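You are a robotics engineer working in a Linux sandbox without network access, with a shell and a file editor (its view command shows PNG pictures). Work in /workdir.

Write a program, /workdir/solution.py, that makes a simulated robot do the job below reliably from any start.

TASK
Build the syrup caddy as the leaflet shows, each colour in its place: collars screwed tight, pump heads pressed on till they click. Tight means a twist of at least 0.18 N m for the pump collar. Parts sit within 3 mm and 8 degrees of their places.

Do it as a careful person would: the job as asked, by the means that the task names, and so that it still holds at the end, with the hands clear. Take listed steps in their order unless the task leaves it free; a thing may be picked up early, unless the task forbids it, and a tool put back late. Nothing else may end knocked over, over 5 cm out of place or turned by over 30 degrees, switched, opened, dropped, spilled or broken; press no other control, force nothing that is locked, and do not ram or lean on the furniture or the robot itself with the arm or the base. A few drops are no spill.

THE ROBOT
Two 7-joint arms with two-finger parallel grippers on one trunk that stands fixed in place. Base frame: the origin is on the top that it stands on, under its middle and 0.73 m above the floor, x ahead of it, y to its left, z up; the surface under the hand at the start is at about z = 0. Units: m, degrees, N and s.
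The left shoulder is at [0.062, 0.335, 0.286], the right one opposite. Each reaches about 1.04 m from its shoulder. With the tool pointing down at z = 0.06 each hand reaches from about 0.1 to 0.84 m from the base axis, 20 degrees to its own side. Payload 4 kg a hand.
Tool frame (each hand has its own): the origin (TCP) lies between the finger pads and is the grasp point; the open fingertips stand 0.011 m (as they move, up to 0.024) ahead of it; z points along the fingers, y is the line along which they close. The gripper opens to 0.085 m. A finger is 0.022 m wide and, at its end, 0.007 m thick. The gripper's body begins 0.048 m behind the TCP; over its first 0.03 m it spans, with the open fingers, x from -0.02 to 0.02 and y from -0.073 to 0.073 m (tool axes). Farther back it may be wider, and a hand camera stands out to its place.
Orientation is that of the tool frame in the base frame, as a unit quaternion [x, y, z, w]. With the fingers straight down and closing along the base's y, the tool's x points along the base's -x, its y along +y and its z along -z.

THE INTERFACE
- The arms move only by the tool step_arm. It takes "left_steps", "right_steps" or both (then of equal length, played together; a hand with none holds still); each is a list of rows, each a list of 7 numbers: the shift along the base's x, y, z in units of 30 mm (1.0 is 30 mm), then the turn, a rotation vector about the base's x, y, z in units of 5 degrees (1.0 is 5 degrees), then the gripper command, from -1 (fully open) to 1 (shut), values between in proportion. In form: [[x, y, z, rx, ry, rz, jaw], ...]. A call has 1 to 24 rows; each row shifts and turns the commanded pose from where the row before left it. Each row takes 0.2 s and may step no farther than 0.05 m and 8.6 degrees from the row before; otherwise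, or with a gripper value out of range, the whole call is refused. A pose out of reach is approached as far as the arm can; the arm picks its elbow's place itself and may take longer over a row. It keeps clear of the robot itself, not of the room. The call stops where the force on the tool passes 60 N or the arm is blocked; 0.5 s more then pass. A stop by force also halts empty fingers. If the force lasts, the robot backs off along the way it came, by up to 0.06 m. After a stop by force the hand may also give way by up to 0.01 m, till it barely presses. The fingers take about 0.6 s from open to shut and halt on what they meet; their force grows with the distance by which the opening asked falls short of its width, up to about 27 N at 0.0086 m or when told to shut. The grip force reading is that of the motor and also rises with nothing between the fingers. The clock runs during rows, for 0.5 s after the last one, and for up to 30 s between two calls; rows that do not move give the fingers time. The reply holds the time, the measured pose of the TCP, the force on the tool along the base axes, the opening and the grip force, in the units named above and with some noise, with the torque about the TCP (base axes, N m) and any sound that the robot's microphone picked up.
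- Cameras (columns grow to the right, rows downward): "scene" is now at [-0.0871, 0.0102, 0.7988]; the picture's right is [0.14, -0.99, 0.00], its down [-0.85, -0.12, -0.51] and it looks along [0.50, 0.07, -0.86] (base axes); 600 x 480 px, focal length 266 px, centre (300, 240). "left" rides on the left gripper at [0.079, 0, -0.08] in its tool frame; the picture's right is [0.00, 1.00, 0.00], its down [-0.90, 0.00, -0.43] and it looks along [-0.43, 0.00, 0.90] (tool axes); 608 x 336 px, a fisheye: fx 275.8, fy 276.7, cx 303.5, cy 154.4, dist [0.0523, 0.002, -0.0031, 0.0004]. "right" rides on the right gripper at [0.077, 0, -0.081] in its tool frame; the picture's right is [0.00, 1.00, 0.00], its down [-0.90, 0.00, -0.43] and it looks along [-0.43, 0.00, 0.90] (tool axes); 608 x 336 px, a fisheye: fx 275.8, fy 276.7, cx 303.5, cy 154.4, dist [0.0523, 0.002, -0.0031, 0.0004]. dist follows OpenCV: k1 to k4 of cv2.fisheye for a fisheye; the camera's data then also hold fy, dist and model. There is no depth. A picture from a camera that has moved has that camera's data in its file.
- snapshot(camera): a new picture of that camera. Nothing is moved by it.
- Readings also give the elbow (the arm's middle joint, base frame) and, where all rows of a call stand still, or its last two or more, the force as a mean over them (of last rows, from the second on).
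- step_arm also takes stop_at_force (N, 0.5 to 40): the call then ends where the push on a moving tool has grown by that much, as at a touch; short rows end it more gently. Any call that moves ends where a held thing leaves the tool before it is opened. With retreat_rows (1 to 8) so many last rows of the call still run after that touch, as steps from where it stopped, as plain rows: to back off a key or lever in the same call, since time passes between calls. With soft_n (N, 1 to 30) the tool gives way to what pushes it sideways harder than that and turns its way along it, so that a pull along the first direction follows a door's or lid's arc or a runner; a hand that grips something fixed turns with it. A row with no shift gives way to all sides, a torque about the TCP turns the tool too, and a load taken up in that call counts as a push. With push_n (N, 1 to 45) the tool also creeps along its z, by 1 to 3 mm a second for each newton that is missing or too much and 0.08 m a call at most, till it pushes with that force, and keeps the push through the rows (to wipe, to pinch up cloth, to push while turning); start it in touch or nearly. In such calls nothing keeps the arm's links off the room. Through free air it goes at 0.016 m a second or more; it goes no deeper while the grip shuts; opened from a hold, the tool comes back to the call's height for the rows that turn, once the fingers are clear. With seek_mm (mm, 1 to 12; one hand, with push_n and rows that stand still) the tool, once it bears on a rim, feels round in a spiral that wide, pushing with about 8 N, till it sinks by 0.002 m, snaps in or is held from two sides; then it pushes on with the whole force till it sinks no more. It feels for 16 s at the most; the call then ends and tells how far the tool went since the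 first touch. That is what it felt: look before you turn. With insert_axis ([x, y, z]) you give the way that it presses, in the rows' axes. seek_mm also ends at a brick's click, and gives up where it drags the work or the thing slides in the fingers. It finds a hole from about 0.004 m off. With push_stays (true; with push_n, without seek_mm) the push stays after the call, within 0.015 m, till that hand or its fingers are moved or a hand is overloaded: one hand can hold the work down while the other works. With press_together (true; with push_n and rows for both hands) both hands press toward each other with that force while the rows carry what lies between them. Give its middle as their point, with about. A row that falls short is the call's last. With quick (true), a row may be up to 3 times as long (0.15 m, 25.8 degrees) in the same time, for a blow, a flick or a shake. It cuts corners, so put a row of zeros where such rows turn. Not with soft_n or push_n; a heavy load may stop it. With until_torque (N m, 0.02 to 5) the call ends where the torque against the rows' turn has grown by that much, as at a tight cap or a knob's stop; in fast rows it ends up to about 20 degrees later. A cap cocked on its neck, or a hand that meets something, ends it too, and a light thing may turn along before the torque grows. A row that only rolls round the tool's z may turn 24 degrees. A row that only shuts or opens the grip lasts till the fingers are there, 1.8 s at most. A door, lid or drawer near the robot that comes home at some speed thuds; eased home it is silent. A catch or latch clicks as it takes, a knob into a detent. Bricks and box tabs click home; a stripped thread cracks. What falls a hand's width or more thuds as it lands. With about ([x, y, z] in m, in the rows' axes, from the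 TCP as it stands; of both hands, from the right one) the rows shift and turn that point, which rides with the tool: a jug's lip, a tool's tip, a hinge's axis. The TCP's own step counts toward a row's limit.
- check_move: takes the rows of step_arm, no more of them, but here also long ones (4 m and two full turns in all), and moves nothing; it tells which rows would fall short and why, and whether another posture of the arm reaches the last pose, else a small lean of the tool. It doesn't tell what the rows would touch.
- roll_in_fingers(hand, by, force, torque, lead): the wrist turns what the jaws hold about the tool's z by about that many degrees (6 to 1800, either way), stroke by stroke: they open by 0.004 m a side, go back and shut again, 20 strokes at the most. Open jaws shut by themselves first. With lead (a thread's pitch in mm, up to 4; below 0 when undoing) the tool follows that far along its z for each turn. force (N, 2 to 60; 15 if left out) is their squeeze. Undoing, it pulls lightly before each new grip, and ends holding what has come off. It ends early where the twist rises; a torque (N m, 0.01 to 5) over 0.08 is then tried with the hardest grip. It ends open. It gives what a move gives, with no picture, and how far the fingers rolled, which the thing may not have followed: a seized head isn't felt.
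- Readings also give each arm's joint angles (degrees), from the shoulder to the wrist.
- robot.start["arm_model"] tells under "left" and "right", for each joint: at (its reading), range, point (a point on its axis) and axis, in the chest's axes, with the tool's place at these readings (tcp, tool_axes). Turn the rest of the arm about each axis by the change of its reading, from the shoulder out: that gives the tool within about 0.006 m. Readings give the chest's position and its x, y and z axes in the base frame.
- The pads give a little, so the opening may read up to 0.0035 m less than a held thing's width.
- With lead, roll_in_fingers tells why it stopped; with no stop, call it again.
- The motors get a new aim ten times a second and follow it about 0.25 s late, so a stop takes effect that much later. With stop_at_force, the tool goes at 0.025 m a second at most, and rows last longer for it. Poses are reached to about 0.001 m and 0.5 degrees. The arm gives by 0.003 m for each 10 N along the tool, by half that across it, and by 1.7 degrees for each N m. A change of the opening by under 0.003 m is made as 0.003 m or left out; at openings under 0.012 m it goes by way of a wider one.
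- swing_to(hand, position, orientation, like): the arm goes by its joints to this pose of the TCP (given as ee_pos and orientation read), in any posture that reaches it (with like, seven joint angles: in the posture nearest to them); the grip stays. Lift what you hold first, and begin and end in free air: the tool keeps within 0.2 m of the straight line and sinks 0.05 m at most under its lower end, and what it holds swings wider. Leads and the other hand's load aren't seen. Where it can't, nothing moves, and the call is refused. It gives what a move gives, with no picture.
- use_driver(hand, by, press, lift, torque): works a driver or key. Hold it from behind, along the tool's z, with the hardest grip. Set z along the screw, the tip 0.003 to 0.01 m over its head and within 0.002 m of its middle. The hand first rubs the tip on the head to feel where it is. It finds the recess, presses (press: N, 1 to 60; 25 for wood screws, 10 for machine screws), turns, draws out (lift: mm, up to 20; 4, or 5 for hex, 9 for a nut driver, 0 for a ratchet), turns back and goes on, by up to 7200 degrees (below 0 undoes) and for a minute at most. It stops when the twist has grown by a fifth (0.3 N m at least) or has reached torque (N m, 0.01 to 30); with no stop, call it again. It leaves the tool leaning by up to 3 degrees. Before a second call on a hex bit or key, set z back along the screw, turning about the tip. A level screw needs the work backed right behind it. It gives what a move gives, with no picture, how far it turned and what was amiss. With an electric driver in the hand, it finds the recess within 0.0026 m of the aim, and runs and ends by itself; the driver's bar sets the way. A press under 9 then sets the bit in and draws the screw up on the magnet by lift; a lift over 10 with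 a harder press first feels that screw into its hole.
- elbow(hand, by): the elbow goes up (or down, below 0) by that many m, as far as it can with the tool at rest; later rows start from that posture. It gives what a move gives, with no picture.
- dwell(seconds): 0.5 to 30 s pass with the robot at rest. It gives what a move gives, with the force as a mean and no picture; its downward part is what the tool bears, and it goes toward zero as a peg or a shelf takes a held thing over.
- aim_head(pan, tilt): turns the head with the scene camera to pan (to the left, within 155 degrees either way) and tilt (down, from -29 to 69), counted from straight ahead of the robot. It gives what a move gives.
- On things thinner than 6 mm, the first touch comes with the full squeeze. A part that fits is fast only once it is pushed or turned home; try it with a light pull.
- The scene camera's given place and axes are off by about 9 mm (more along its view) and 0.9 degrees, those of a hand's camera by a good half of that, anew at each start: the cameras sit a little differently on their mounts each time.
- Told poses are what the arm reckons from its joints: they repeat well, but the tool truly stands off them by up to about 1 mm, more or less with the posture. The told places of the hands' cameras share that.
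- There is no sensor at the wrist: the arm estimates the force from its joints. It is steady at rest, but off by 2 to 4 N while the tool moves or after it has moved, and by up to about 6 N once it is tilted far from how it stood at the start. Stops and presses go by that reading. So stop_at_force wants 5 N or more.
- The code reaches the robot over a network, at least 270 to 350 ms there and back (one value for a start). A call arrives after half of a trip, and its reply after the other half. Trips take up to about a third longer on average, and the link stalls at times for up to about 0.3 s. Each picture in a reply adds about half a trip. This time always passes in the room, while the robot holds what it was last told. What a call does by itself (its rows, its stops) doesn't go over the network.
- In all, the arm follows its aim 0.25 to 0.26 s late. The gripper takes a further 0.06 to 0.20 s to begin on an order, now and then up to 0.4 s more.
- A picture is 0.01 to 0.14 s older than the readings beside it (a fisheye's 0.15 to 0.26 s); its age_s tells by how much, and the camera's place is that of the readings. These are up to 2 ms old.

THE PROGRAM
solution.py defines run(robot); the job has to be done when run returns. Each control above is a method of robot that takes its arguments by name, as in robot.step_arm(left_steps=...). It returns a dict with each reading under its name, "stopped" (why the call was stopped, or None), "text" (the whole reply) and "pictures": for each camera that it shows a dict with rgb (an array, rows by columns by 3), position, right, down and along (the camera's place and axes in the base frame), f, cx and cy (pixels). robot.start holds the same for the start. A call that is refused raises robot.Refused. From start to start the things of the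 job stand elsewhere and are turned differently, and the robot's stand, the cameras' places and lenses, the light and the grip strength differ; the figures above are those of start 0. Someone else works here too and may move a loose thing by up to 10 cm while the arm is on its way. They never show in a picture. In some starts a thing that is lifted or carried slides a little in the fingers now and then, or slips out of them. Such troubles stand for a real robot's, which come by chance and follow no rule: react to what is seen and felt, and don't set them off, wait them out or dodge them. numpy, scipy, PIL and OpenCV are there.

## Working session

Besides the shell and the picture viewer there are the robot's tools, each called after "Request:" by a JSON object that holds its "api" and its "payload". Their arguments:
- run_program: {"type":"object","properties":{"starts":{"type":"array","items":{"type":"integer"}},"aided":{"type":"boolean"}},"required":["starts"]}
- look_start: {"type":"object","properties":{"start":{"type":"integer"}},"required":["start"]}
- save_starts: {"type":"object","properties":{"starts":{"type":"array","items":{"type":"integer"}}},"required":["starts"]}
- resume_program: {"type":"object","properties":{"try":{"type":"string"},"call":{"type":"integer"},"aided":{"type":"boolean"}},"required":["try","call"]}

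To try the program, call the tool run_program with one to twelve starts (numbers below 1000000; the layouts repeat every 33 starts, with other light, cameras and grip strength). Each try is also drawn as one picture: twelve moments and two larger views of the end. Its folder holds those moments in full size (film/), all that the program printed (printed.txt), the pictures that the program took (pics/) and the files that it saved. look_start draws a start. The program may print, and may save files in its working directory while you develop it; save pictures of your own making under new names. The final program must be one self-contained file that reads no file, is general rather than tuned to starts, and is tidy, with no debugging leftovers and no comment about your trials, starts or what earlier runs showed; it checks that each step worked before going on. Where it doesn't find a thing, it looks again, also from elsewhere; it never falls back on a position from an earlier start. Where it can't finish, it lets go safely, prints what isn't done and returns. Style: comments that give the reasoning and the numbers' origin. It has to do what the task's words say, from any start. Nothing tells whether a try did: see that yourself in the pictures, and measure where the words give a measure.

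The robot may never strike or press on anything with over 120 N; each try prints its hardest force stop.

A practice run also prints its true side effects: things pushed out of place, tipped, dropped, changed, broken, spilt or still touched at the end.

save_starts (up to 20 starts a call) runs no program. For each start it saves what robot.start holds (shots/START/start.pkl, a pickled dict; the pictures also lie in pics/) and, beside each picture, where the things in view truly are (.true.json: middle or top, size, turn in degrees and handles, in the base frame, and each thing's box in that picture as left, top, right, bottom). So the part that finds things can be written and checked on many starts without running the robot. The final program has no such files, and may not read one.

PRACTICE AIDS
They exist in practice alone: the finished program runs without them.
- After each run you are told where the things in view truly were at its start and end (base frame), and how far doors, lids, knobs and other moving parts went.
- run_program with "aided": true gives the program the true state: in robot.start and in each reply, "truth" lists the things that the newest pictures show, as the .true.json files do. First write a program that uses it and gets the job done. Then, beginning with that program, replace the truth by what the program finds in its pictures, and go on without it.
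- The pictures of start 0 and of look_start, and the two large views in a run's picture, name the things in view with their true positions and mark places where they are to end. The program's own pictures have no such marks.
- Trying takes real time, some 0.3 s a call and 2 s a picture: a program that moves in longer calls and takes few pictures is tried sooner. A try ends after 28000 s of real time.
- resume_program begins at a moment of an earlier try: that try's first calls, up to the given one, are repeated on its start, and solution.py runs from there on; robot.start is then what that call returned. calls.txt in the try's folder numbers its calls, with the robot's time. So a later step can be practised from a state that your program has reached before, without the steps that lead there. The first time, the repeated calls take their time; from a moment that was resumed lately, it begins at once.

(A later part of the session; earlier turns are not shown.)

```bash
cd /workdir; cat src/p5*.py
```

```text
# ---------------------------------------------------------------------------------------- the arms

MIDDLE = np.array([0.36, 0, 0.36])      # in the air between the arms, where both are at ease


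class Chain:
    """An arm's kinematics, in radians. Its joints turn about z and y by turns when it points straight up."""

    def __init__(self, model, chest):
        self.at = np.radians(model['at'])
        self.limits = np.radians(model['range']).T
        self.points, self.axes = carry(chest, np.array(model['point'])), unit(np.array(model['axis']) @ chest[:3, :3].T)
        tool = shift(*model['tcp'])
        tool[:3, :3] = Rotation.from_matrix(np.transpose(model['tool_axes'])).as_matrix()
        self.tool = chest @ tool
        (self.raised,), (points,), (axes,) = self.forward(np.zeros((1, 7)))
        self.shoulder, self.signs = points[1], np.rint(axes.sum(1))
        self.lengths = np.diff(np.r_[points[1::2, 2], self.raised[2, 3]])      # upper arm, forearm, wrist to TCP

    def forward(self, joints):
        """For rows of joint angles: the tool's poses, and a point on each joint's axis with that axis."""
        pose, points, axes = np.tile(np.eye(4), (len(joints), 1, 1)), [], []
        for point, axis, angles in zip(self.points, self.axes, (joints - self.at).T):
            points.append(pose[:, :3, :3] @ point + pose[:, :3, 3])
            axes.append(pose[:, :3, :3] @ axis)
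            pose[:, :3, :3] = pose[:, :3, :3] @ Rotation.from_rotvec(angles[:, None] * axis).as_matrix()
            pose[:, :3, 3] = points[-1] - pose[:, :3, :3] @ point
        return pose @ self.tool, np.stack(points, 1), np.stack(axes, 1)

    def solve(self, tools):
        """Joint angles for tool poses, with the elbow on top, and by how many degrees they stay within their range."""
        upper, fore, hand = self.lengths
        x, y, z = (tools[:, :3, 3] - hand * tools[:, :3, 2] - self.shoulder).T
        bend = np.arccos(np.clip((x * x + y * y + z * z - upper ** 2 - fore ** 2) / (2 * upper * fore), -1, 1))
        pan = np.arctan2(y, x)
        lift = np.arctan2(np.hypot(x, y), z) - np.arctan2(fore * np.sin(bend), upper + fore * np.cos(bend))
        forearm = Rotation.from_euler('ZY', np.c_[pan, lift + bend]).as_matrix()
        wrist = np.swapaxes(forearm, 1, 2) @ tools[:, :3, :3] @ self.raised[:3, :3].T
        way = np.where(wrist[:, 0, 2] < -0.4 * np.abs(wrist[:, 1, 2]), -1, 1)   # keeps the forearm's roll small
        joints = self.signs * np.c_[pan, lift, 0 * pan, bend, np.arctan2(way * wrist[:, 1, 2], way * wrist[:, 0, 2]),
                                    way * np.arccos(wrist[:, 2, 2].clip(-1, 1)),
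                                    np.arctan2(way * wrist[:, 2, 1], -way * wrist[:, 2, 0])]
        for _ in range(4):      # the links' small sideways offsets are left to Newton's method
            reached, points, axes = self.forward(joints)
            error = np.c_[tools[:, :3, 3] - reached[:, :3, 3],
                          cross(reached[:, :3, :3].swapaxes(1, 2), tools[:, :3, :3].swapaxes(1, 2)).sum(1) / 2]
            rates = np.concatenate([cross(axes, reached[:, None, :3, 3] - points), axes], 2)
            rates[:, 2] = 0
            damped = rates.swapaxes(1, 2) @ rates + 1e-5 * np.eye(6)
            joints = joints + (rates @ np.linalg.solve(damped, error[..., None]))[..., 0]
        # The robot shifts its elbow when a joint nears an end; a straight wrist or elbow makes it swing too.
        room = np.c_[joints - self.limits[0], self.limits[1] - joints, np.abs(joints[:, [3, 5]]) - 0.15].min(1)
        return joints, np.where(norm(error) < MM, np.degrees(room), -90)

    def balls(self, joints):
        """The tool's poses, and balls that fill the arm from the middle of the upper arm to the hand."""
        tools, points, _ = self.forward(joints)
        knots = [points[:, 2], points[:, 3], points[:, 5], tools[:, :3, 3] - 0.18 * tools[:, :3, 2]]
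        links = [np.linspace(a, b, count, axis=1) for a, b, count in zip(knots, knots[1:], (4, 8, 4))]
        centres = np.concatenate(links, 1)
        return tools, np.concatenate([centres, np.full((*centres.shape[:2], 1), 0.05)], 2)


def carry_balls(poses, balls):
    radii = np.broadcast_to(balls[..., 3:], (len(poses), balls.shape[-2], 1))
    return np.concatenate([carry(poses, balls[..., :3]), radii], 2)


def rod(start, end, width):
    """An obstacle in the shape of a round bar; the width is in mm."""
    return Thing('robot', pose=shift(*start) @ inverse(resting(end - start)),
                 shape=[Prism(-width / 2, norm(end - start) / MM + width / 2, width)])


class Arm:
    """One arm with its hand and camera, and the calls that move it."""

    def __init__(self, name, robot, readings, world):
        self.name, self.robot, self.readings, self.world = name, robot, readings, world
        chest = shift(*readings['chest position'])
        chest[:3, :3] = np.transpose(readings['chest axes'])
        self.chain = Chain(readings['arm_model'][name], chest)
        self.side = np.sign(self.chain.shoulder[1])
        self.park = tool_pose(0.35, 0.31 * self.side, 0.66, 180, -35)  # so high that the other arm can work under it
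        self.parked = self.outline(self.chain.solve(self.park[None])[0][0])
        self.camera = Camera()
        self.other = None
        self.random = np.random.default_rng(0)
        self.jaw = -1.0
        self.held = self.grasp = self.width = None      # the part in the hand, the tool's pose in its frame, its width
        self.mishaps = 0                                # how often something went wrong with this grasp
        self.astray = False                             # whether the part has swung round in it, to an unknown pose

    @property
    def tool(self):
        pose = shift(*self.readings[f'{self.name}_ee_pos'])
        pose[:3, :3] = Rotation.from_quat(self.readings[f'{self.name}_orientation']).as_matrix()
        return pose

    @property
    def joints(self):
        return np.radians(self.readings[f'{self.name}_joint angles'])

    @property
    def opening(self):
        return self.readings[f'{self.name}_grip_width']

    def outline(self, joints):
        """The arm and hand in a posture, as obstacles for the other arm."""
        (tool,), (points,), _ = self.chain.forward(joints[None])
        hand = Thing('robot', pose=tool, shape=[Prism(-90, 24, 44, 150), Prism(-180, -75, 160, 100, x=20)])
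        knots = [points[1], points[3], points[5], tool[:3, 3] - 0.18 * tool[:3, 2]]
        return [rod(a, b, 105) for a, b in zip(knots, knots[1:])] + [hand]

    def load(self):
        """Balls in the tool's frame that stand for the hand and for what it holds."""
        balls = hand_balls(self.opening)
        if self.held is None:
            return balls
        corners = carry(inverse(self.grasp), self.held.corners[::3])
        return np.r_[balls, np.c_[corners, np.full(len(corners), 2 * MM)]]

    def call(self, control, **arguments):
        """Runs a control and keeps its readings. Raises if the part in the hand has slipped meanwhile."""
        try:
            reply = getattr(self.robot, control)(**arguments)
        except self.robot.Refused as refusal:
            raise Barred(f'{control} was refused: {refusal}') from None
        self.readings.update(reply)
        if self.held is not None:
            self.held.pose = self.tool @ inverse(self.grasp)
            if self.opening < max(self.width - 5 * MM, 0.15 * self.width) or 'left the' in (reply['stopped'] or ''):
                raise self.after_slip()
        return reply

    def after_slip(self):
        """Shuts the fingers to feel whether they still have the part, and returns the trouble to be raised."""
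        part, self.held = self.held, None
        self.grip(0)
        if self.opening > MM:       # empty fingers read 0, and the thinnest part 3.8 mm
            pads = carry(self.tool, 0.01 * UP)
            if all(thing.distance(pads) > 0.01 for thing in self.world.things if thing is not part):
                self.astray |= self.opening < 0.3 * self.width
                self.held, self.width = part, self.opening
                return Trouble(f'the {part} slid to a narrower place in the fingers')
            self.grip(self.width + GAP)     # they have caught something else, such as the stem under a head
        part.sure, part.since = False, len(self.world.views)
        part.pose = moved(part.pose, -carry(part.pose, part.corners)[:, 2].min() * UP)      # it has fallen
        return Trouble(f'the {part} slipped out of the fingers')

    def rows(self, target, step):
        start = self.tool
        move = target[:3, 3] - start[:3, 3]
        spin = Rotation.from_matrix(target[:3, :3] @ start[:3, :3].T).as_rotvec(degrees=True)
        count = int(max(norm(move) / step, norm(spin) / 6)) + 1
        return [np.r_[move / count / 0.03, spin / count / 5, self.jaw].tolist()] * count

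    def line(self, target, step=0.04, **options):
        """Moves the tool in a straight line, `step` a row. Returns the last reply."""
        rows = self.rows(target, step)
        for first in range(0, len(rows), 24):
            reply = self.call('step_arm', **{f'{self.name}_steps': rows[first:first + 24]}, **options)
            if reply['stopped']:
                break
        return reply

    def go(self, target, within=0.5 * MM, **options):
        """A straight move that has to arrive. Rows count from the last aim, so a second try takes out what is left."""
        for _ in range(3):
            off = target - self.tool
            if norm(off[:3, 3]) < within and np.abs(off).max() < max(0.006, 5 * within):    # 0.006 is 0.35 degrees
                return
            stopped = self.line(target, **options)['stopped']
            if stopped:
                raise Touched(f'the {self.name} hand was stopped: {stopped}')
        if norm(target[:3, 3] - self.tool[:3, 3]) > within + 2 * MM:
            raise Barred(f"the {self.name} hand doesn't get to its place")

    def grip(self, opening):
        self.jaw = float(np.clip(1 - 2 * opening / 0.085, -1, 1))
        self.call('step_arm', **{f'{self.name}_steps': [[0, 0, 0, 0, 0, 0, self.jaw]]})

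    def make_ready(self, opening):
        """Sets the fingers for the next grasp. Before they narrow, they are lifted from whatever they let go."""
        if opening < self.opening - 2 * MM:
            self.rise()
        self.grip(opening)

    def feel_in(self, force, spiral):
        """Feels in a spiral so many mm wide for the hole that the held part has missed, and pushes it in."""
        return self.call('step_arm', **{f'{self.name}_steps': [[0, 0, 0, 0, 0, 0, self.jaw]] * 2},
                         push_n=force, seek_mm=spiral, insert_axis=[0, 0, -1])

    def swing(self, end):
        """Turns the joints evenly to a posture.

        On a long swing the robot may take a way of its own, up to 0.2 m aside. Close to the leaflet, which is tall
        and light, it is therefore led along in steps of 35 degrees.
        """
        sheet = [thing for thing in self.world.things if thing.kind == 'leaflet']
        close = self.sweep(self.joints, end, sheet).min() < 0.05
        postures = np.linspace(self.joints, end, 2 + close * int(np.degrees(np.abs(end - self.joints).max()) / 35))[1:]
        for joints, tool in zip(np.degrees(postures), self.chain.forward(postures)[0]):
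            stopped = self.call('swing_to', hand=self.name, position=tool[:3, 3].tolist(), like=joints.tolist(),
                                orientation=Rotation.from_matrix(tool[:3, :3]).as_quat().tolist())['stopped']
            if stopped:
                raise Trouble(f'the {self.name} arm was stopped: {stopped}')

    def sweep(self, start, end, obstacles):
        """How far the arm and its load keep from everything along a swing; nothing where the tool would sag."""
        joints = np.linspace(start, end, int(np.degrees(np.abs(end - start).max()) / 3) + 3)
        tools, links = self.chain.balls(joints)
        sag = min(tools[0, 2, 3], tools[-1, 2, 3]) - tools[:, 2, 3].min()
        gaps = self.world.clearance(np.concatenate([links, carry_balls(tools, self.load())], 1), obstacles)
        return gaps if sag < 0.04 else gaps - 1

    def travel(self, target):
        """Swings the tool to a pose in free air, by way of another posture if the direct way is barred.

        The way keeps 20 mm from everything, 10 mm if there is no other, or at least nearly as far as its two ends are.
        """
        (end,), (room,) = self.chain.solve(target[None])
        if room < 0 or self.world.clearance(self.chain.balls(end[None])[1], [])[0] < 0:
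            raise Barred(f"the {self.name} arm can't reach there")
        if np.degrees(np.abs(end - self.joints).max()) < 1:
            return
        obstacles = [thing for thing in self.world.things if thing is not self.held]
        obstacles += self.other.outline(self.other.joints)
        refusals = 0
        for margin, spread in itertools.product((0.02, 0.01), np.r_[0, np.linspace(0.1, 0.8, 200)]):
            legs = [end]
            if spread:
                via = (self.joints + end) / 2 + spread * self.random.normal(size=7) * (1, 0.7, 0, 0.7, 0.3, 0.5, 1)
                legs.insert(0, via.clip(self.chain.limits[0] + 0.1, self.chain.limits[1] - 0.1))
                (tool,), _, _ = self.chain.forward(legs[0][None])
                if (self.raised(tool) - tool)[2, 3] > 5 * MM:       # down there, a lost part may be in the way
                    continue
            gaps = np.concatenate([self.sweep(a, b, obstacles) for a, b in zip([self.joints] + legs, legs)])
            if gaps.min() > max(-0.5, min(margin, gaps[0] - 2 * MM, gaps[-1] - 2 * MM)):
                try:
                    for joints in legs:
                        self.swing(joints)
                    return
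                except Barred:
                    refusals += 1
                    if refusals > 4:
                        raise
        raise Barred(f'no free way for the {self.name} arm')

    def raised(self, tools, balls=None):
        """The tool's poses lifted till the hand and its load pass over all that stands on the top."""
        balls = carry_balls(tools.reshape(-1, 4, 4), self.load() if balls is None else balls)
        lift = (self.world.skyline(self.held) - (balls[..., 2] - balls[..., 3]).min(1)).clip(0)
        return moved(tools, np.outer(lift, UP).reshape(tools.shape[:-2] + (3,)))

    def rise(self, step=0.04):
        """Lifts the hand over everything. Where the robot's own body bars the way, it also moves toward the middle."""
        try:
            self.go(self.raised(self.tool), within=10 * MM, step=step)
        except Barred:
            aside = 0.05 * unit((MIDDLE - self.tool[:3, 3]) * (1, 1, 0))
            self.go(moved(self.raised(self.tool), aside), within=10 * MM, step=0.006, stop_at_force=12)

    def rest(self):
        if np.abs(self.tool - self.park).max() > 0.03:
            self.rise()
            self.travel(self.park)

    def look(self):
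        """Takes a picture. A fisheye's picture is up to 0.26 s old, less than the pause that ends each move."""
        picture = self.robot.snapshot(camera=self.name)['pictures'][self.name]
        view = View(len(self.world.views), picture, self.camera, self.tool, self.opening)
        self.world.views.append(view)
        return view
```

```bash
cd /workdir; cat src/p4*.py
```

```text
# ---------------------------------------------------------------------------------------- the room

CELL = 5 * MM
XS, YS = np.arange(0.03, 0.78, CELL), np.arange(-0.66, 0.66, CELL)     # the part of the top that is mapped
RIGHT_END = -0.72                                                      # furniture stands beyond the top's right end
LEAFLET = 420, 300                                                     # mm, an A3 sheet
FREE = (10, 10, 8, 20, 20, 20)                                         # slack of a thing that may lean
FLAT = (10, 10, 0.7, 0.5, 0.5, 15)                                     # slack of a thing that rests on the level

# How each kind can rest: what points up in its frame, and after how much yaw it looks the same again.
# A lying bottle rests on its foot and its shoulder, a pump on its tube's end and its flange, a head on
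# its skirt, its cap and its spout.
RESTS = {
    'bottle': [((0, 0, 1), 90), ((1, 0, 0.035), 360)],
    'pump': [((1, 0, 0.11), 360)],
    'collar': [((0, 0, 1), 1), ((0, 0, -1), 1), ((1, 0, 0), 180)],
    'head': [((0, 0, 1), 360), ((0, 0, -1), 360), ((-0.26, 0.94, 0.23), 360), ((-0.26, -0.94, 0.23), 360)],
    'plate': [((0, 1, 0), 180)],
}


def resting(up):
    """The least turn that brings a direction of a part's frame to the top."""
    axis = cross(np.array(up, float), UP)
    return turn(unit(axis) if norm(axis) > 1e-6 else 'x', angle_between(np.array(up, float), UP))


def settled(part, pose, levels):
    """The nearest pose in which the part rests flat; it is put on one of the levels if one is near."""
    ups = np.array([up for up, _ in RESTS[part.kind]] + [UP])
    ups = np.concatenate([ups @ turn('z', 360 * k / SYMMETRY[part.kind])[:3, :3] for k in range(SYMMETRY[part.kind])])
    up = ups[np.argmin(angle_between(ups, pose[2, :3]))]
    centre = carry(pose, part.middle)
    flat = shift(*centre) @ resting(pose[:3, :3] @ up) @ shift(*-centre) @ pose
    gaps = np.array(levels) - carry(flat, part.corners)[:, 2].min()
    gap = gaps[np.argmin(np.abs(gaps))]
    return moved(flat, gap * UP * (abs(gap) < 5 * MM))


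def mosaic(views, points, value, screens=None, behind=False):
    """The mean over the views of value(view, pixels) at some points; near views count more."""
    total = count = np.zeros(points.shape[:-1])
    for view in views:
        pixels = view.project(points)
        weight = view.read(view.clear, pixels) * ramp(norm(points - view.eye), 0.62, 0.3)
        if screens is not None:
            weight *= ~screens.hide(points.reshape(-1, 3), view.eye, behind).reshape(weight.shape)
        total, count = total + weight * value(view, pixels), count + weight
    return total / np.maximum(count, 0.3)


def slide(sheet, thing, heights, band):
    """Slides a thing's plan over a map, to where the map is highest under it and lowest in a band round it.

    Returns that difference and the thing's pose there. The band's edges are distances from the thing.
    """
    half = round((thing.reach + band[1]) / CELL)
    gaps = thing.distance(grid(*[np.arange(-half, half + 1) * CELL] * 2, heights)).min(-1)
    under, beside = gaps <= band[0] / 3, (gaps > band[0]) & (gaps < band[1])
    score = cv2.filter2D(sheet, -1, under / under.sum() - beside / beside.sum())
    i, j = np.unravel_index(score.argmax(), score.shape)
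    return score[i, j], moved(thing.pose, np.array([XS[i], YS[j], 0]))


def matching(colour):
    return lambda view, pixels: view.read(view.mask(colour), pixels) / 255


class World:
    """What is known of the room and of the things in it."""

    def __init__(self):
        self.views = []
        self.things = []        # everything with a pose
        self.caddy = self.leaflet = None
        self.order = COLOURS    # from left to right, as the leaflet shows
        self.walls = (0.6, 0.44)    # x of the wall ahead and y of the wall to the left; cautious till they are measured
        self.floor = np.zeros((len(XS), len(YS)))       # heights of the top and the boards
        self.bumps = self.floor                         # the same with the cloth and a cell's margin

    def screens(self, *without):
        return Screens([thing for thing in self.things if thing not in without])

    def alike(self, part):
        """The other things that show a part's syrup colour."""
        others = [thing for thing in self.things if thing is not part and thing.colour == part.colour]
        return Screens(others if part.colour in COLOURS else [], 2 * MM)

    def read_leaflet(self, spots):
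        """Finds the leaning sheet among the triangulated spots, balances the cameras on its paper and reads it."""
        spots = spots[spots[:, 2] > 0.03]
        terms = np.c_[spots[:, 1:], np.ones(len(spots))]
        tries = [np.linalg.lstsq(terms[three], spots[three, 0], rcond=None)[0]
                 for three in np.random.default_rng(0).integers(len(spots), size=(60, 3))]
        on = max((np.abs(terms @ plane - spots[:, 0]) < 4 * MM for plane in tries), key=np.sum)
        skew, lean, ahead = np.linalg.lstsq(terms[on], spots[on, 0], rcond=None)[0]
        y = np.median(spots[on, 1])
        foot = shift(ahead + skew * y, y) @ turn('z', -90 - np.degrees(np.arctan(skew)))
        sheet = turn('x', -np.degrees(np.arctan(lean)))

        def on_sheet(left, right, low, high):
            return carry(foot @ sheet, grid(np.arange(left, right, 2), [0], np.arange(low, high, 2))[:, 0] * MM)

        for camera in {id(view.camera): view.camera for view in self.views}.values():
            shots = [(view, view.project(on_sheet(-120, 120, 20, 200))) for view in self.views if view.camera is camera]
            rgb = np.concatenate([view.read(view.rgb, pixels)[view.read(view.clear, pixels) > 0]
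                                  for view, pixels in shots])
            camera.white = np.median(rgb[rgb.sum(1) > np.median(rgb.sum(1))], 0).astype(np.float32)
        # Low down the paper stands out against the wooden top: that tells where its sides are.
        paper = mosaic(self.views, on_sheet(-340, 340, 4, 40), matching('grey')).mean(1)
        left = -340 + 2 * np.argmax(np.convolve(paper, np.ones(LEAFLET[0] // 2), 'valid'))
        foot = foot @ shift((left + LEAFLET[0] / 2) * MM)
        # The last of its eight panels shows the caddy from above, with the slots toward the reader.
        panel = on_sheet(LEAFLET[0] / 4, LEAFLET[0] / 2, 20, LEAFLET[1] * 0.4)
        columns = {colour: (mosaic(self.views, panel, matching(colour)) ** 2).sum(1) for colour in COLOURS}
        if min(column.sum() for column in columns.values()) < 2:
            raise Trouble("the leaflet can't be read")
        self.order = sorted(COLOURS, key=lambda colour: np.argmax(ndimage.gaussian_filter1d(columns[colour], 3)))
        # The stand behind the sheet is taken to fill the space under it.
        back, top = np.sin(np.arctan(lean)) * LEAFLET[1], np.cos(np.arctan(lean)) * LEAFLET[1]
        self.leaflet = Thing('leaflet', pose=foot @ sheet, shape=[Prism(0, LEAFLET[1], LEAFLET[0], 8, y=4)])
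        steps = [Prism(0, top * k / 5, LEAFLET[0], back / 5, y=back * (k + 0.5) / 5) for k in range(1, 6)]
        self.things += [self.leaflet, Thing('easel', pose=foot, shape=steps)]

    def map_room(self):
        """The grey walls begin where the wooden top ends; boards and cloth are told by their colours."""
        screens = Screens([self.leaflet])
        grey = mosaic(self.views, grid(XS, YS, [0.0])[:, :, 0], matching('grey'), screens)

        def wall(places, profile, beyond):
            rise = ndimage.gaussian_filter1d(profile, 1.5, order=1)
            return places[np.argmax(rise * (places > beyond))]

        beside = np.abs(np.abs(YS - self.leaflet.pose[1, 3]) - 0.32) < 0.08
        self.walls = (wall(XS, grey[:, beside].mean(1), self.leaflet.pose[0, 3] + 0.1),
                      wall(YS, grey[(XS > 0.2) & (XS < 0.65)].mean(0), self.leaflet.pose[1, 3] + 0.3))
        points = grid(XS, YS, [BOARD])[:, :, 0]
        boards, cloth = (mosaic(self.views, points, matching(colour), screens) for colour in ('board', 'cloth'))
        for _ in range(2):
            sheet = ramp(boards, 0.1, 0.5) * (self.floor == 0)
            score, pose = max((slide(sheet, Thing('board', pose=turn('z', yaw)), [BOARD / 2], (0, 0.025))
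                               for yaw in range(-90, 90, 2)), key=lambda found: found[0])
            if score > 0.3:
                self.floor[Thing('board', pose=pose).distance(points) < MM] = BOARD
        # The crumpled cloth rises from its rim to about 30 mm.
        cloth = ndimage.binary_closing(ndimage.binary_opening(cloth > 0.5, np.ones((2, 2))), iterations=2)
        heap = (ndimage.distance_transform_edt(ndimage.binary_fill_holes(cloth)) * CELL).clip(0, 0.03)
        self.bumps = ndimage.grey_dilation(np.maximum(self.floor, heap), 3)

    def floor_at(self, points, heights=None):
        i, j = (np.rint((points[..., k] - axis[0]) / CELL).astype(int).clip(0, len(axis) - 1)
                for k, axis in enumerate((XS, YS)))
        return (self.floor if heights is None else heights)[i, j]

    def levels(self, points):
        """The heights at which something could rest under these points: on the top, a board or the caddy's plate."""
        levels = set(self.floor_at(points))
        if self.caddy.distance(points * (1, 1, 0) + 6 * MM * UP).min() < 0:
            levels.add(SEATS['bottle'] * MM)
        return sorted(levels)

    def skyline(self, held=None):
        """The height at which things are carried: 25 mm over the tallest loose thing."""
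        return 0.025 + max([0.147] + [carry(thing.pose, thing.corners)[:, 2].max() for thing in self.things
                                      if thing.colour and thing is not held and thing.pose[2, 3] < 0.16])

    def clearance(self, balls, things):
        """For each row of balls, their least distance from the top, the walls and the things (50 mm at most)."""
        centres, radii = balls[..., :3], balls[..., 3]
        gaps = centres[..., 2] - self.floor_at(centres, self.bumps) + 2 * MM      # heights are known best
        for axis, wall in enumerate(self.walls):
            gaps = np.minimum(gaps, wall - 6 * MM - centres[..., axis])     # a wall is found to about a map cell
        gaps = np.minimum(gaps, centres[..., 1] - RIGHT_END)
        low, high = centres.min((0, 1)), centres.max((0, 1))
        for thing in things:
            if norm(thing.centre - thing.centre.clip(low, high)) < thing.reach + 0.1:
                near = norm(centres - thing.centre) < thing.reach + radii + 0.05
                gaps[near] = np.minimum(gaps[near], thing.distance(centres[near]))
        return (gaps - radii).min(-1).clip(None, 0.05)

    def best_views(self, thing, centre, views, count):
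        """The views that show most of the thing there, the near ones first."""
        screens = self.screens(thing)
        probes = centre + 0.4 * thing.reach * np.r_[np.eye(3)[:2], -np.eye(3)[:2], [UP * 0.5, UP * 0.1]]
        worth = [np.mean(view.read(view.clear, view.project(probes)) * ~screens.hide(probes, view.eye))
                 / norm(centre - view.eye) for view in views]
        return [views[k] for k in np.argsort(worth)[::-1][:count] if worth[k] > 0.3 * max(worth)]

    def find_caddy(self, caddy, views):
        """Edges at the plate's and at the sockets' height line up over the views: slide their pattern over them."""
        def edges(view, pixels):
            logs = cv2.GaussianBlur(np.log(view.rgb[..., 2] + np.float32(20)), (0, 0), 1.2)
            return view.read(np.hypot(*np.gradient(logs)).clip(0, 0.08), pixels)

        sheets = []
        for prisms in (caddy.shape[:1], caddy.shape[1:4]):
            points = grid(XS, YS, [prisms[0].corners[-1, 2]])[:, :, 0]
            grey = mosaic(views, points, matching('grey')).clip(0.1, 0.5)
            sheet = mosaic(views, points, edges, Screens([self.leaflet])) * grey
            sheets.append((prisms, sheet - ndimage.uniform_filter(sheet, 7)))
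        guesses = []
        for yaw in range(-180, 180, 3):
            score = 0
            for prisms, sheet in sheets:
                pattern = np.zeros((65, 65), np.uint8)
                for prism in prisms:
                    corners = carry(turn('z', yaw), prism.corners[:len(prism.corners) // 2])[:, 1::-1] / CELL + 32
                    cv2.polylines(pattern, [np.rint(corners * 16).astype(np.int32)], True, 255, 1, cv2.LINE_AA, 4)
                score = score + cv2.filter2D(sheet.astype(np.float32), -1, pattern / np.float32(255))
            i, j = np.unravel_index(score.argmax(), score.shape)
            guesses.append((score[i, j], shift(XS[i], YS[j]) @ turn('z', yaw)))
        return self.best_fit(caddy, [max(guesses, key=lambda guess: guess[0])[1]], views, FLAT)

    def best_fit(self, thing, guesses, views, slack):
        """Fits each guess; returns the best pose and the share of its outline that was found."""
        if not guesses:
            return None, 0.0
        screens = self.screens(thing)
        views = self.best_views(thing, carry(guesses[0], thing.middle), views, 7)
        if len(guesses) > 3:
            rough = [fit(thing, pose, views[:5], screens, slack, (8, 5, 3)) for pose in guesses]
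            guesses = [pose for pose, _ in sorted(rough, key=lambda found: -found[1])[:3]]
        pose, share = max((fit(thing, pose, views, screens, slack) for pose in guesses), key=lambda found: found[1])
        return lettering_up(pose, views, screens) if thing.kind == 'plate' else pose, share

    def spots(self, part, views, heights, size):
        """Places where the views agree on a patch of the part's colour and this size that no known thing explains."""
        colour, alike = part.colour, self.alike(part)
        share = np.mean([mosaic(views, grid(XS, YS, [z])[:, :, 0], matching(colour), alike, True) for z in heights], 0)
        score = ndimage.gaussian_filter(share, size / CELL / 4) - ndimage.gaussian_filter(share, size / CELL)
        peaks = np.argwhere((score == ndimage.maximum_filter(score, 7)) & (score > 0.03))
        peaks = peaks[np.argsort(-score[tuple(peaks.T)])]
        places = np.c_[XS[peaks[:, 0]], YS[peaks[:, 1]], np.full(len(peaks), np.mean(heights))]
        free = (places[:, 0] < self.walls[0]) & (places[:, 1] < self.walls[1]) & (places[:, 1] > RIGHT_END + 0.12)
        for thing in self.things:
            if thing.kind not in ('caddy', 'stand'):
                confusable = thing.colour in (colour, '') and colour not in COLOURS
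                free &= thing.distance(places) > 10 * MM * confusable
        return places[free]

    def guesses(self, part, spot, views, ways):
        """The poses near the spot that the part's colour fills best without spilling over; `ways` are as in RESTS."""
        cell = part.reach / 10
        corner = np.r_[spot[:2] - 18 * cell, 0]
        block = mosaic(self.best_views(part, spot, views, 7), corner + cell * grid(*[np.arange(37)] * 3),
                       matching(part.colour)) ** 2
        probes = grid(*[np.arange(-12, 13) * cell] * 3).reshape(-1, 3) + part.middle
        depth = np.min([prism.distance(probes) for prism in part.shape], 0)
        inside, shell = (some[::len(some) // 60 + 1]
                         for some in (probes[depth < 0.2 * cell], probes[np.abs(depth - 3 * cell) < cell / 2]))
        nudges = grid(np.arange(-6, 7), np.arange(-6, 7), [0]).reshape(-1, 1, 1, 3)
        found = []
        for up, period in ways:
            rest = resting(up) @ shift(*-part.middle)
            height = max(self.levels(spot[None])) - carry(rest, part.corners)[:, 2].min()
            poses = np.array([shift(*spot[:2], height) @ turn('z', yaw) @ rest for yaw in range(0, period, 12)])
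            filled = []
            for points in (inside, shell):
                index = (np.rint((carry(poses, points) - corner) / cell).astype(int) + nudges).clip(0, 36)
                filled.append(np.mean(block[index[..., 0], index[..., 1], index[..., 2]], -1))
            score = filled[0] - 0.5 * filled[1]
            best = score.max(0)
            peaks = np.flatnonzero(best == ndimage.maximum_filter1d(best, 5, mode='wrap'))
            for yaw in peaks[np.argsort(-best[peaks])][:3]:
                found.append((best[yaw], moved(poses[yaw], nudges[score[:, yaw].argmax(), 0, 0] * cell)))
        found.sort(key=lambda guess: -guess[0])
        return [pose for score, pose in found[:7] if score > max(0.03, 0.45 * found[0][0])]

    def fit_at(self, part, spot, views):
        """The part's pose near a spot, and the share of its outline that was found."""
        guesses = self.guesses(part, spot, views, RESTS[part.kind] + [(UP, 180)] * (part.kind == 'plate'))
        pose, share = self.best_fit(part, guesses, views, FLAT)
        if pose is None:
            return pose, share
        if part.kind == 'plate' and share > 0.3:    # so thin a thing is guessed roughly, and takes a second round
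            return max((pose, share), self.best_fit(part, [pose], views, FLAT), key=lambda found: found[1])
        starts = [pose] + guesses[:1]
        # On a board's edge a part leans away from the board.
        centre, ring = carry(pose, part.middle), Prism(0, 0, 2).corners / MM
        uphill = self.floor_at(centre + 0.8 * part.reach * ring) @ ring
        if norm(uphill) > BOARD:
            lean = turn(unit(cross(uphill, UP)), np.degrees(BOARD / part.reach))
            middle = shift(*centre[:2], part.middle[2] + BOARD / 2)
            starts.append(middle @ lean @ turn('z', yaw_of(pose)) @ shift(*-part.middle))
        return self.steadiest(part, self.best_fit(part, starts, views, FREE), views, (pose, share))

    def patches(self, part, spot, views):
        return Patches(part, spot, self.best_views(part, spot, views, 6), self.screens(part), self.alike(part))

    def fit_anyhow(self, part, spot, views):
        """As fit_at, for a part that may have come to rest on other things, any way up."""
        guesses = self.patches(part, spot, views).likeliest(spot, max(self.levels(spot[None])))
        pose, _ = self.best_fit(part, list(guesses), views, FREE)
        # Patches of colour hardly tell a part's ends apart, but its edges do: so it is also tried end for end.
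        bulk = shift(*max(part.shape, key=lambda prism: prism.half.prod()).middle)
        pose, share = self.best_fit(part, [pose, pose @ bulk @ turn('x', 180) @ inverse(bulk)], views, FREE)
        return pose, share - 0.1        # so much freedom finds some edges nearly anywhere

    def doubted(self, part, pose, share, views):
        """A fit's share, less what chance may have added to it."""
        if pose is None:
            return pose, share
        centre = carry(pose, part.middle)
        overlap = self.patches(part, centre, views).overlap(pose[None])[0]
        on_cloth = self.floor_at(centre + Prism(0, 0, 60).corners, self.bumps).max() > BOARD
        # Any two pale edges look a little like a lying pump, and the cloth's folds like something of mango colour.
        share -= 0.18 * (part.kind == 'pump' and tilt_of(pose) > 45) + 0.25 * (part.colour == 'mango' and on_cloth)
        return pose, share * (ramp(overlap, 0.05, 0.2) if part.colour in COLOURS else 1)

    def refit(self, part, views):
        """Fits the part again from where it is thought to be."""
        return self.steadiest(part, self.best_fit(part, [part.pose], views, FREE), views)

    def steadiest(self, part, leaning, views, flat=(None, 0.0)):
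        """Chooses between a free fit and resting flat; each is a pose with its share.

        A free fit gains up to 0.1 even on a part that rests flat. So a smaller gain counts only for a clear
        lean at a place where something can prop the part up: a board's edge, the cloth or another thing.
        """
        pose, share = leaning
        corners = carry(pose, part.corners)
        level = settled(part, pose, self.levels(corners))
        flat = max(flat, self.best_fit(part, [level], views, FLAT), key=lambda found: found[1])
        propped = np.ptp(np.r_[self.floor_at(corners), self.floor_at(corners, self.bumps)]) > 0 \
            or any(thing.distance(corners).min() < 6 * MM for thing in self.things if thing is not part)
        clear = propped and apart(level, pose)[1] > 4 and not in_holder(part, pose)
        return leaning if share > flat[1] + (0.04 if clear else 0.15) else flat

    def find_part(self, part, views, anyhow=False, near=None):
        """Tries the likeliest spots of the part's colour, if asked only those within 0.2 m of `near`.

        With `anyhow`, odd poses are tried too if the usual ones fail.
        """
        # The heights at which a kind shows its colour, standing or lying, and how wide that patch is.
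        patches = {'bottle': ((0.03, 0.05), 0.07), 'plate': ((0.012, 0.035), 0.04)}
        heights, size = patches.get(part.kind, ((0.016,), 0.035))
        best = self.find_in_tube(part, views) if part.kind == 'pump' else (None, 0.0)
        if part.kind == 'pump' and best[1] < 0.5:
            best = max(best, self.find_lying(part, views), key=lambda found: found[1])
        spots = [spot for spot in self.spots(part, views, heights, size)
                 if near is None or norm((spot - near)[:2]) < 0.2][:4]
        tries = [(self.fit_at, spot, 0.5) for spot in spots]
        tries += [(self.fit_anyhow, spot, 0.4) for spot in spots[:2] if anyhow]
        for method, spot, enough in tries:
            if best[1] < enough:
                best = max(best, self.doubted(part, *method(part, spot, views), views), key=lambda found: found[1])
        return best

    def empty_holders(self, part):
        """The poses in which the part could stand in a tube, stand or slot that no other part is in."""
        feet = [thing.pose for thing in self.things if thing.kind == HOLDERS.get(part.kind)]
        if part.kind == 'plate':
            feet += [self.caddy.pose @ seat_of('plate', place) for place in range(3)]
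        others = [thing for thing in self.things if thing.kind == part.kind and thing is not part]
        return [foot for foot in feet if all(apart(foot, other.pose)[0] > 0.02 for other in others)]

    def fit_standing(self, part, foot, views):
        """Fits a part that stands in a holder or at its place. A plate can lean by 16 degrees in its stand."""
        views, screens = self.best_views(part, carry(foot, part.middle), views, 5), self.screens(part)
        upright, *leaning = (fit(part, foot @ turn('x', lean), views, screens, (2, 2, 0.5, 1, 1, 4), (5, 3, 2, 2))
                             for lean in ((0, -16, 16) if part.kind == 'plate' else (0,)))
        return max([upright] + [(pose, share - 0.08) for pose, share in leaning], key=lambda found: found[1])

    def find_in_tube(self, pump, views):
        """A pump stands in a grey tube, unless it has fallen."""
        both = Thing('pump', 'grey', shape=SHAPES['tube'] + pump.shape[3:])
        spots = self.spots(both, views, (0.03, 0.06, 0.09, 0.12), 0.03)[:3]
        return max((self.best_fit(both, [shift(*spot[:2], self.floor_at(spot))], views, FLAT) for spot in spots),
                   key=lambda found: found[1], default=(None, 0.0))

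    def find_lying(self, pump, views):
        """Much is as pale as a fallen pump, but little else is a narrow ridge of light in its shape."""
        def ridges(view, pixels):
            logs = cv2.GaussianBlur(np.log(view.rgb[..., 2] + np.float32(20)), (0, 0), 1.2)
            ridge = cv2.morphologyEx(logs, cv2.MORPH_TOPHAT, np.ones((35, 35)))     # the flange is up to 35 pixels wide
            return view.read(ridge.clip(0, 0.4), pixels) * matching('grey')(view, pixels)

        points = grid(XS, YS, [9 * MM])[:, :, 0] + self.floor[..., None] * UP
        sheet = mosaic(views, points, ridges, Screens(self.things, 3 * MM))
        rest = resting(RESTS['pump'][0][0]) @ shift(*-pump.middle)
        rest = moved(rest, -carry(rest, pump.corners)[:, 2].min() * UP)
        guesses = [slide(sheet, pump.placed(turn('z', yaw) @ rest), np.arange(3, 16, 3) * MM, (7 * MM, 15 * MM))
                   for yaw in range(0, 360, 6)]
        scores = np.array([score for score, _ in guesses])
        peaks = np.flatnonzero((scores == ndimage.maximum_filter1d(scores, 5, mode='wrap'))
                               & (scores > 0.5 * scores.max()))
        poses = [guesses[peak][1] for peak in peaks[np.argsort(-scores[peaks])][:4]]
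        fits = [self.best_fit(pump, [moved(pose, self.floor_at(carry(pose, pump.middle)) * UP)], views, FLAT)
                for pose in poses]
        pose, share = max(fits, key=lambda found: found[1], default=(None, 0.0))
        return (pose, share) if pose is None else self.doubted(pump, *self.refit(pump.placed(pose), views), views)
```

```bash
cd /workdir; ls runs | tail -20; ls runs/037_201 runs/037_201/film; cat runs/037_201/printed.txt; cat dev/some.py; cat dev/raw.py
```

```text
034_start188
035_start155
035_start188
035_start3
035_start6
036_start188
036_start3
036_start6
037_start195
037_start196
037_start197
037_start198
037_start199
037_start200
037_start201
037_start202
037_start205
037_start210
037_start221
037_start227
"""chosen pictures: some.py cols RUN:call,call ..."""
import sys,glob,cv2,numpy as np
ims=[]; cols=int(sys.argv[1])
for a in sys.argv[2:]:
    run,cs=a.split(':'); run=glob.glob(f'runs/{run[:3]}_start{run[4:]}')[0]
    calls=[int(l.split()[0]) for l in open(f'{run}/calls.txt') if 'snapshot' in l]
    pics=[p for p in sorted(glob.glob(f'{run}/pics/*.png'),key=lambda p:int(p.split('/')[-1].split('_')[0])) if '/000_' not in p]
    for c in cs.split(','):
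        im=cv2.imread(pics[calls.index(int(c))])[:300,120:490]; im=(255*(im/255.)**.7).astype(np.uint8).copy(); cv2.putText(im,f'{run[-3:]} c{c}',(4,16),0,.6,(0,255,255),2); ims.append(im)
h,w=ims[0].shape[:2]; S=np.zeros((-(-len(ims)//cols)*h,cols*w,3),np.uint8)
for j,i in enumerate(ims): S[j//cols*h:][:h,j%cols*w:][:,:w]=i
cv2.imwrite('tmp/pics.png',S)
"""rebuild views and world from a run's saved pictures (unaided runs have no dump)"""
from world import *
from world import _R
import json
def raw_job(run,upto=None):
    n=int(run.split('start')[1]); r=_R(); r.start=pickle.load(open('/workdir/shots/%d/start.pkl'%(n%33),'rb'))
    j=Job(r); w=j.world
    mount=shift(0.078,0,-0.08); mount[:3,:3]=Rotation.from_matrix(np.c_[[0,1,0],[-.9,0,-.43],[-.43,0,.9]]).as_matrix()
    pics=[p for p in sorted(glob.glob(f'/workdir/runs/{run}/pics/*.png'),key=lambda p:int(p.split('/')[-1].split('_')[0])) if '/000_' not in p]
    calls=[int(l.split()[0]) for l in open(f'/workdir/runs/{run}/calls.txt') if 'snapshot' in l]
    V=[]
    for i,p in enumerate(pics[:upto]):
        d=json.load(open(p[:-3]+'json')); d['rgb']=np.ascontiguousarray(cv2.imread(p)[...,::-1]); d['dist']=np.array(d['dist'])
        v=View(i,d,j.arms['right' in p].camera,None,0.085); v.tool=v.told@inverse(mount); v.call=calls[i]; V.append(v)
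    w.views=V[:18]
    j.survey=lambda arm,aside=0:[v for v in w.views if v.camera is arm.camera]
    j.learn_room()
    return j,V
ls: cannot access 'runs/037_201/film': No such file or directory
cat: runs/037_201/printed.txt: No such file or directory
```

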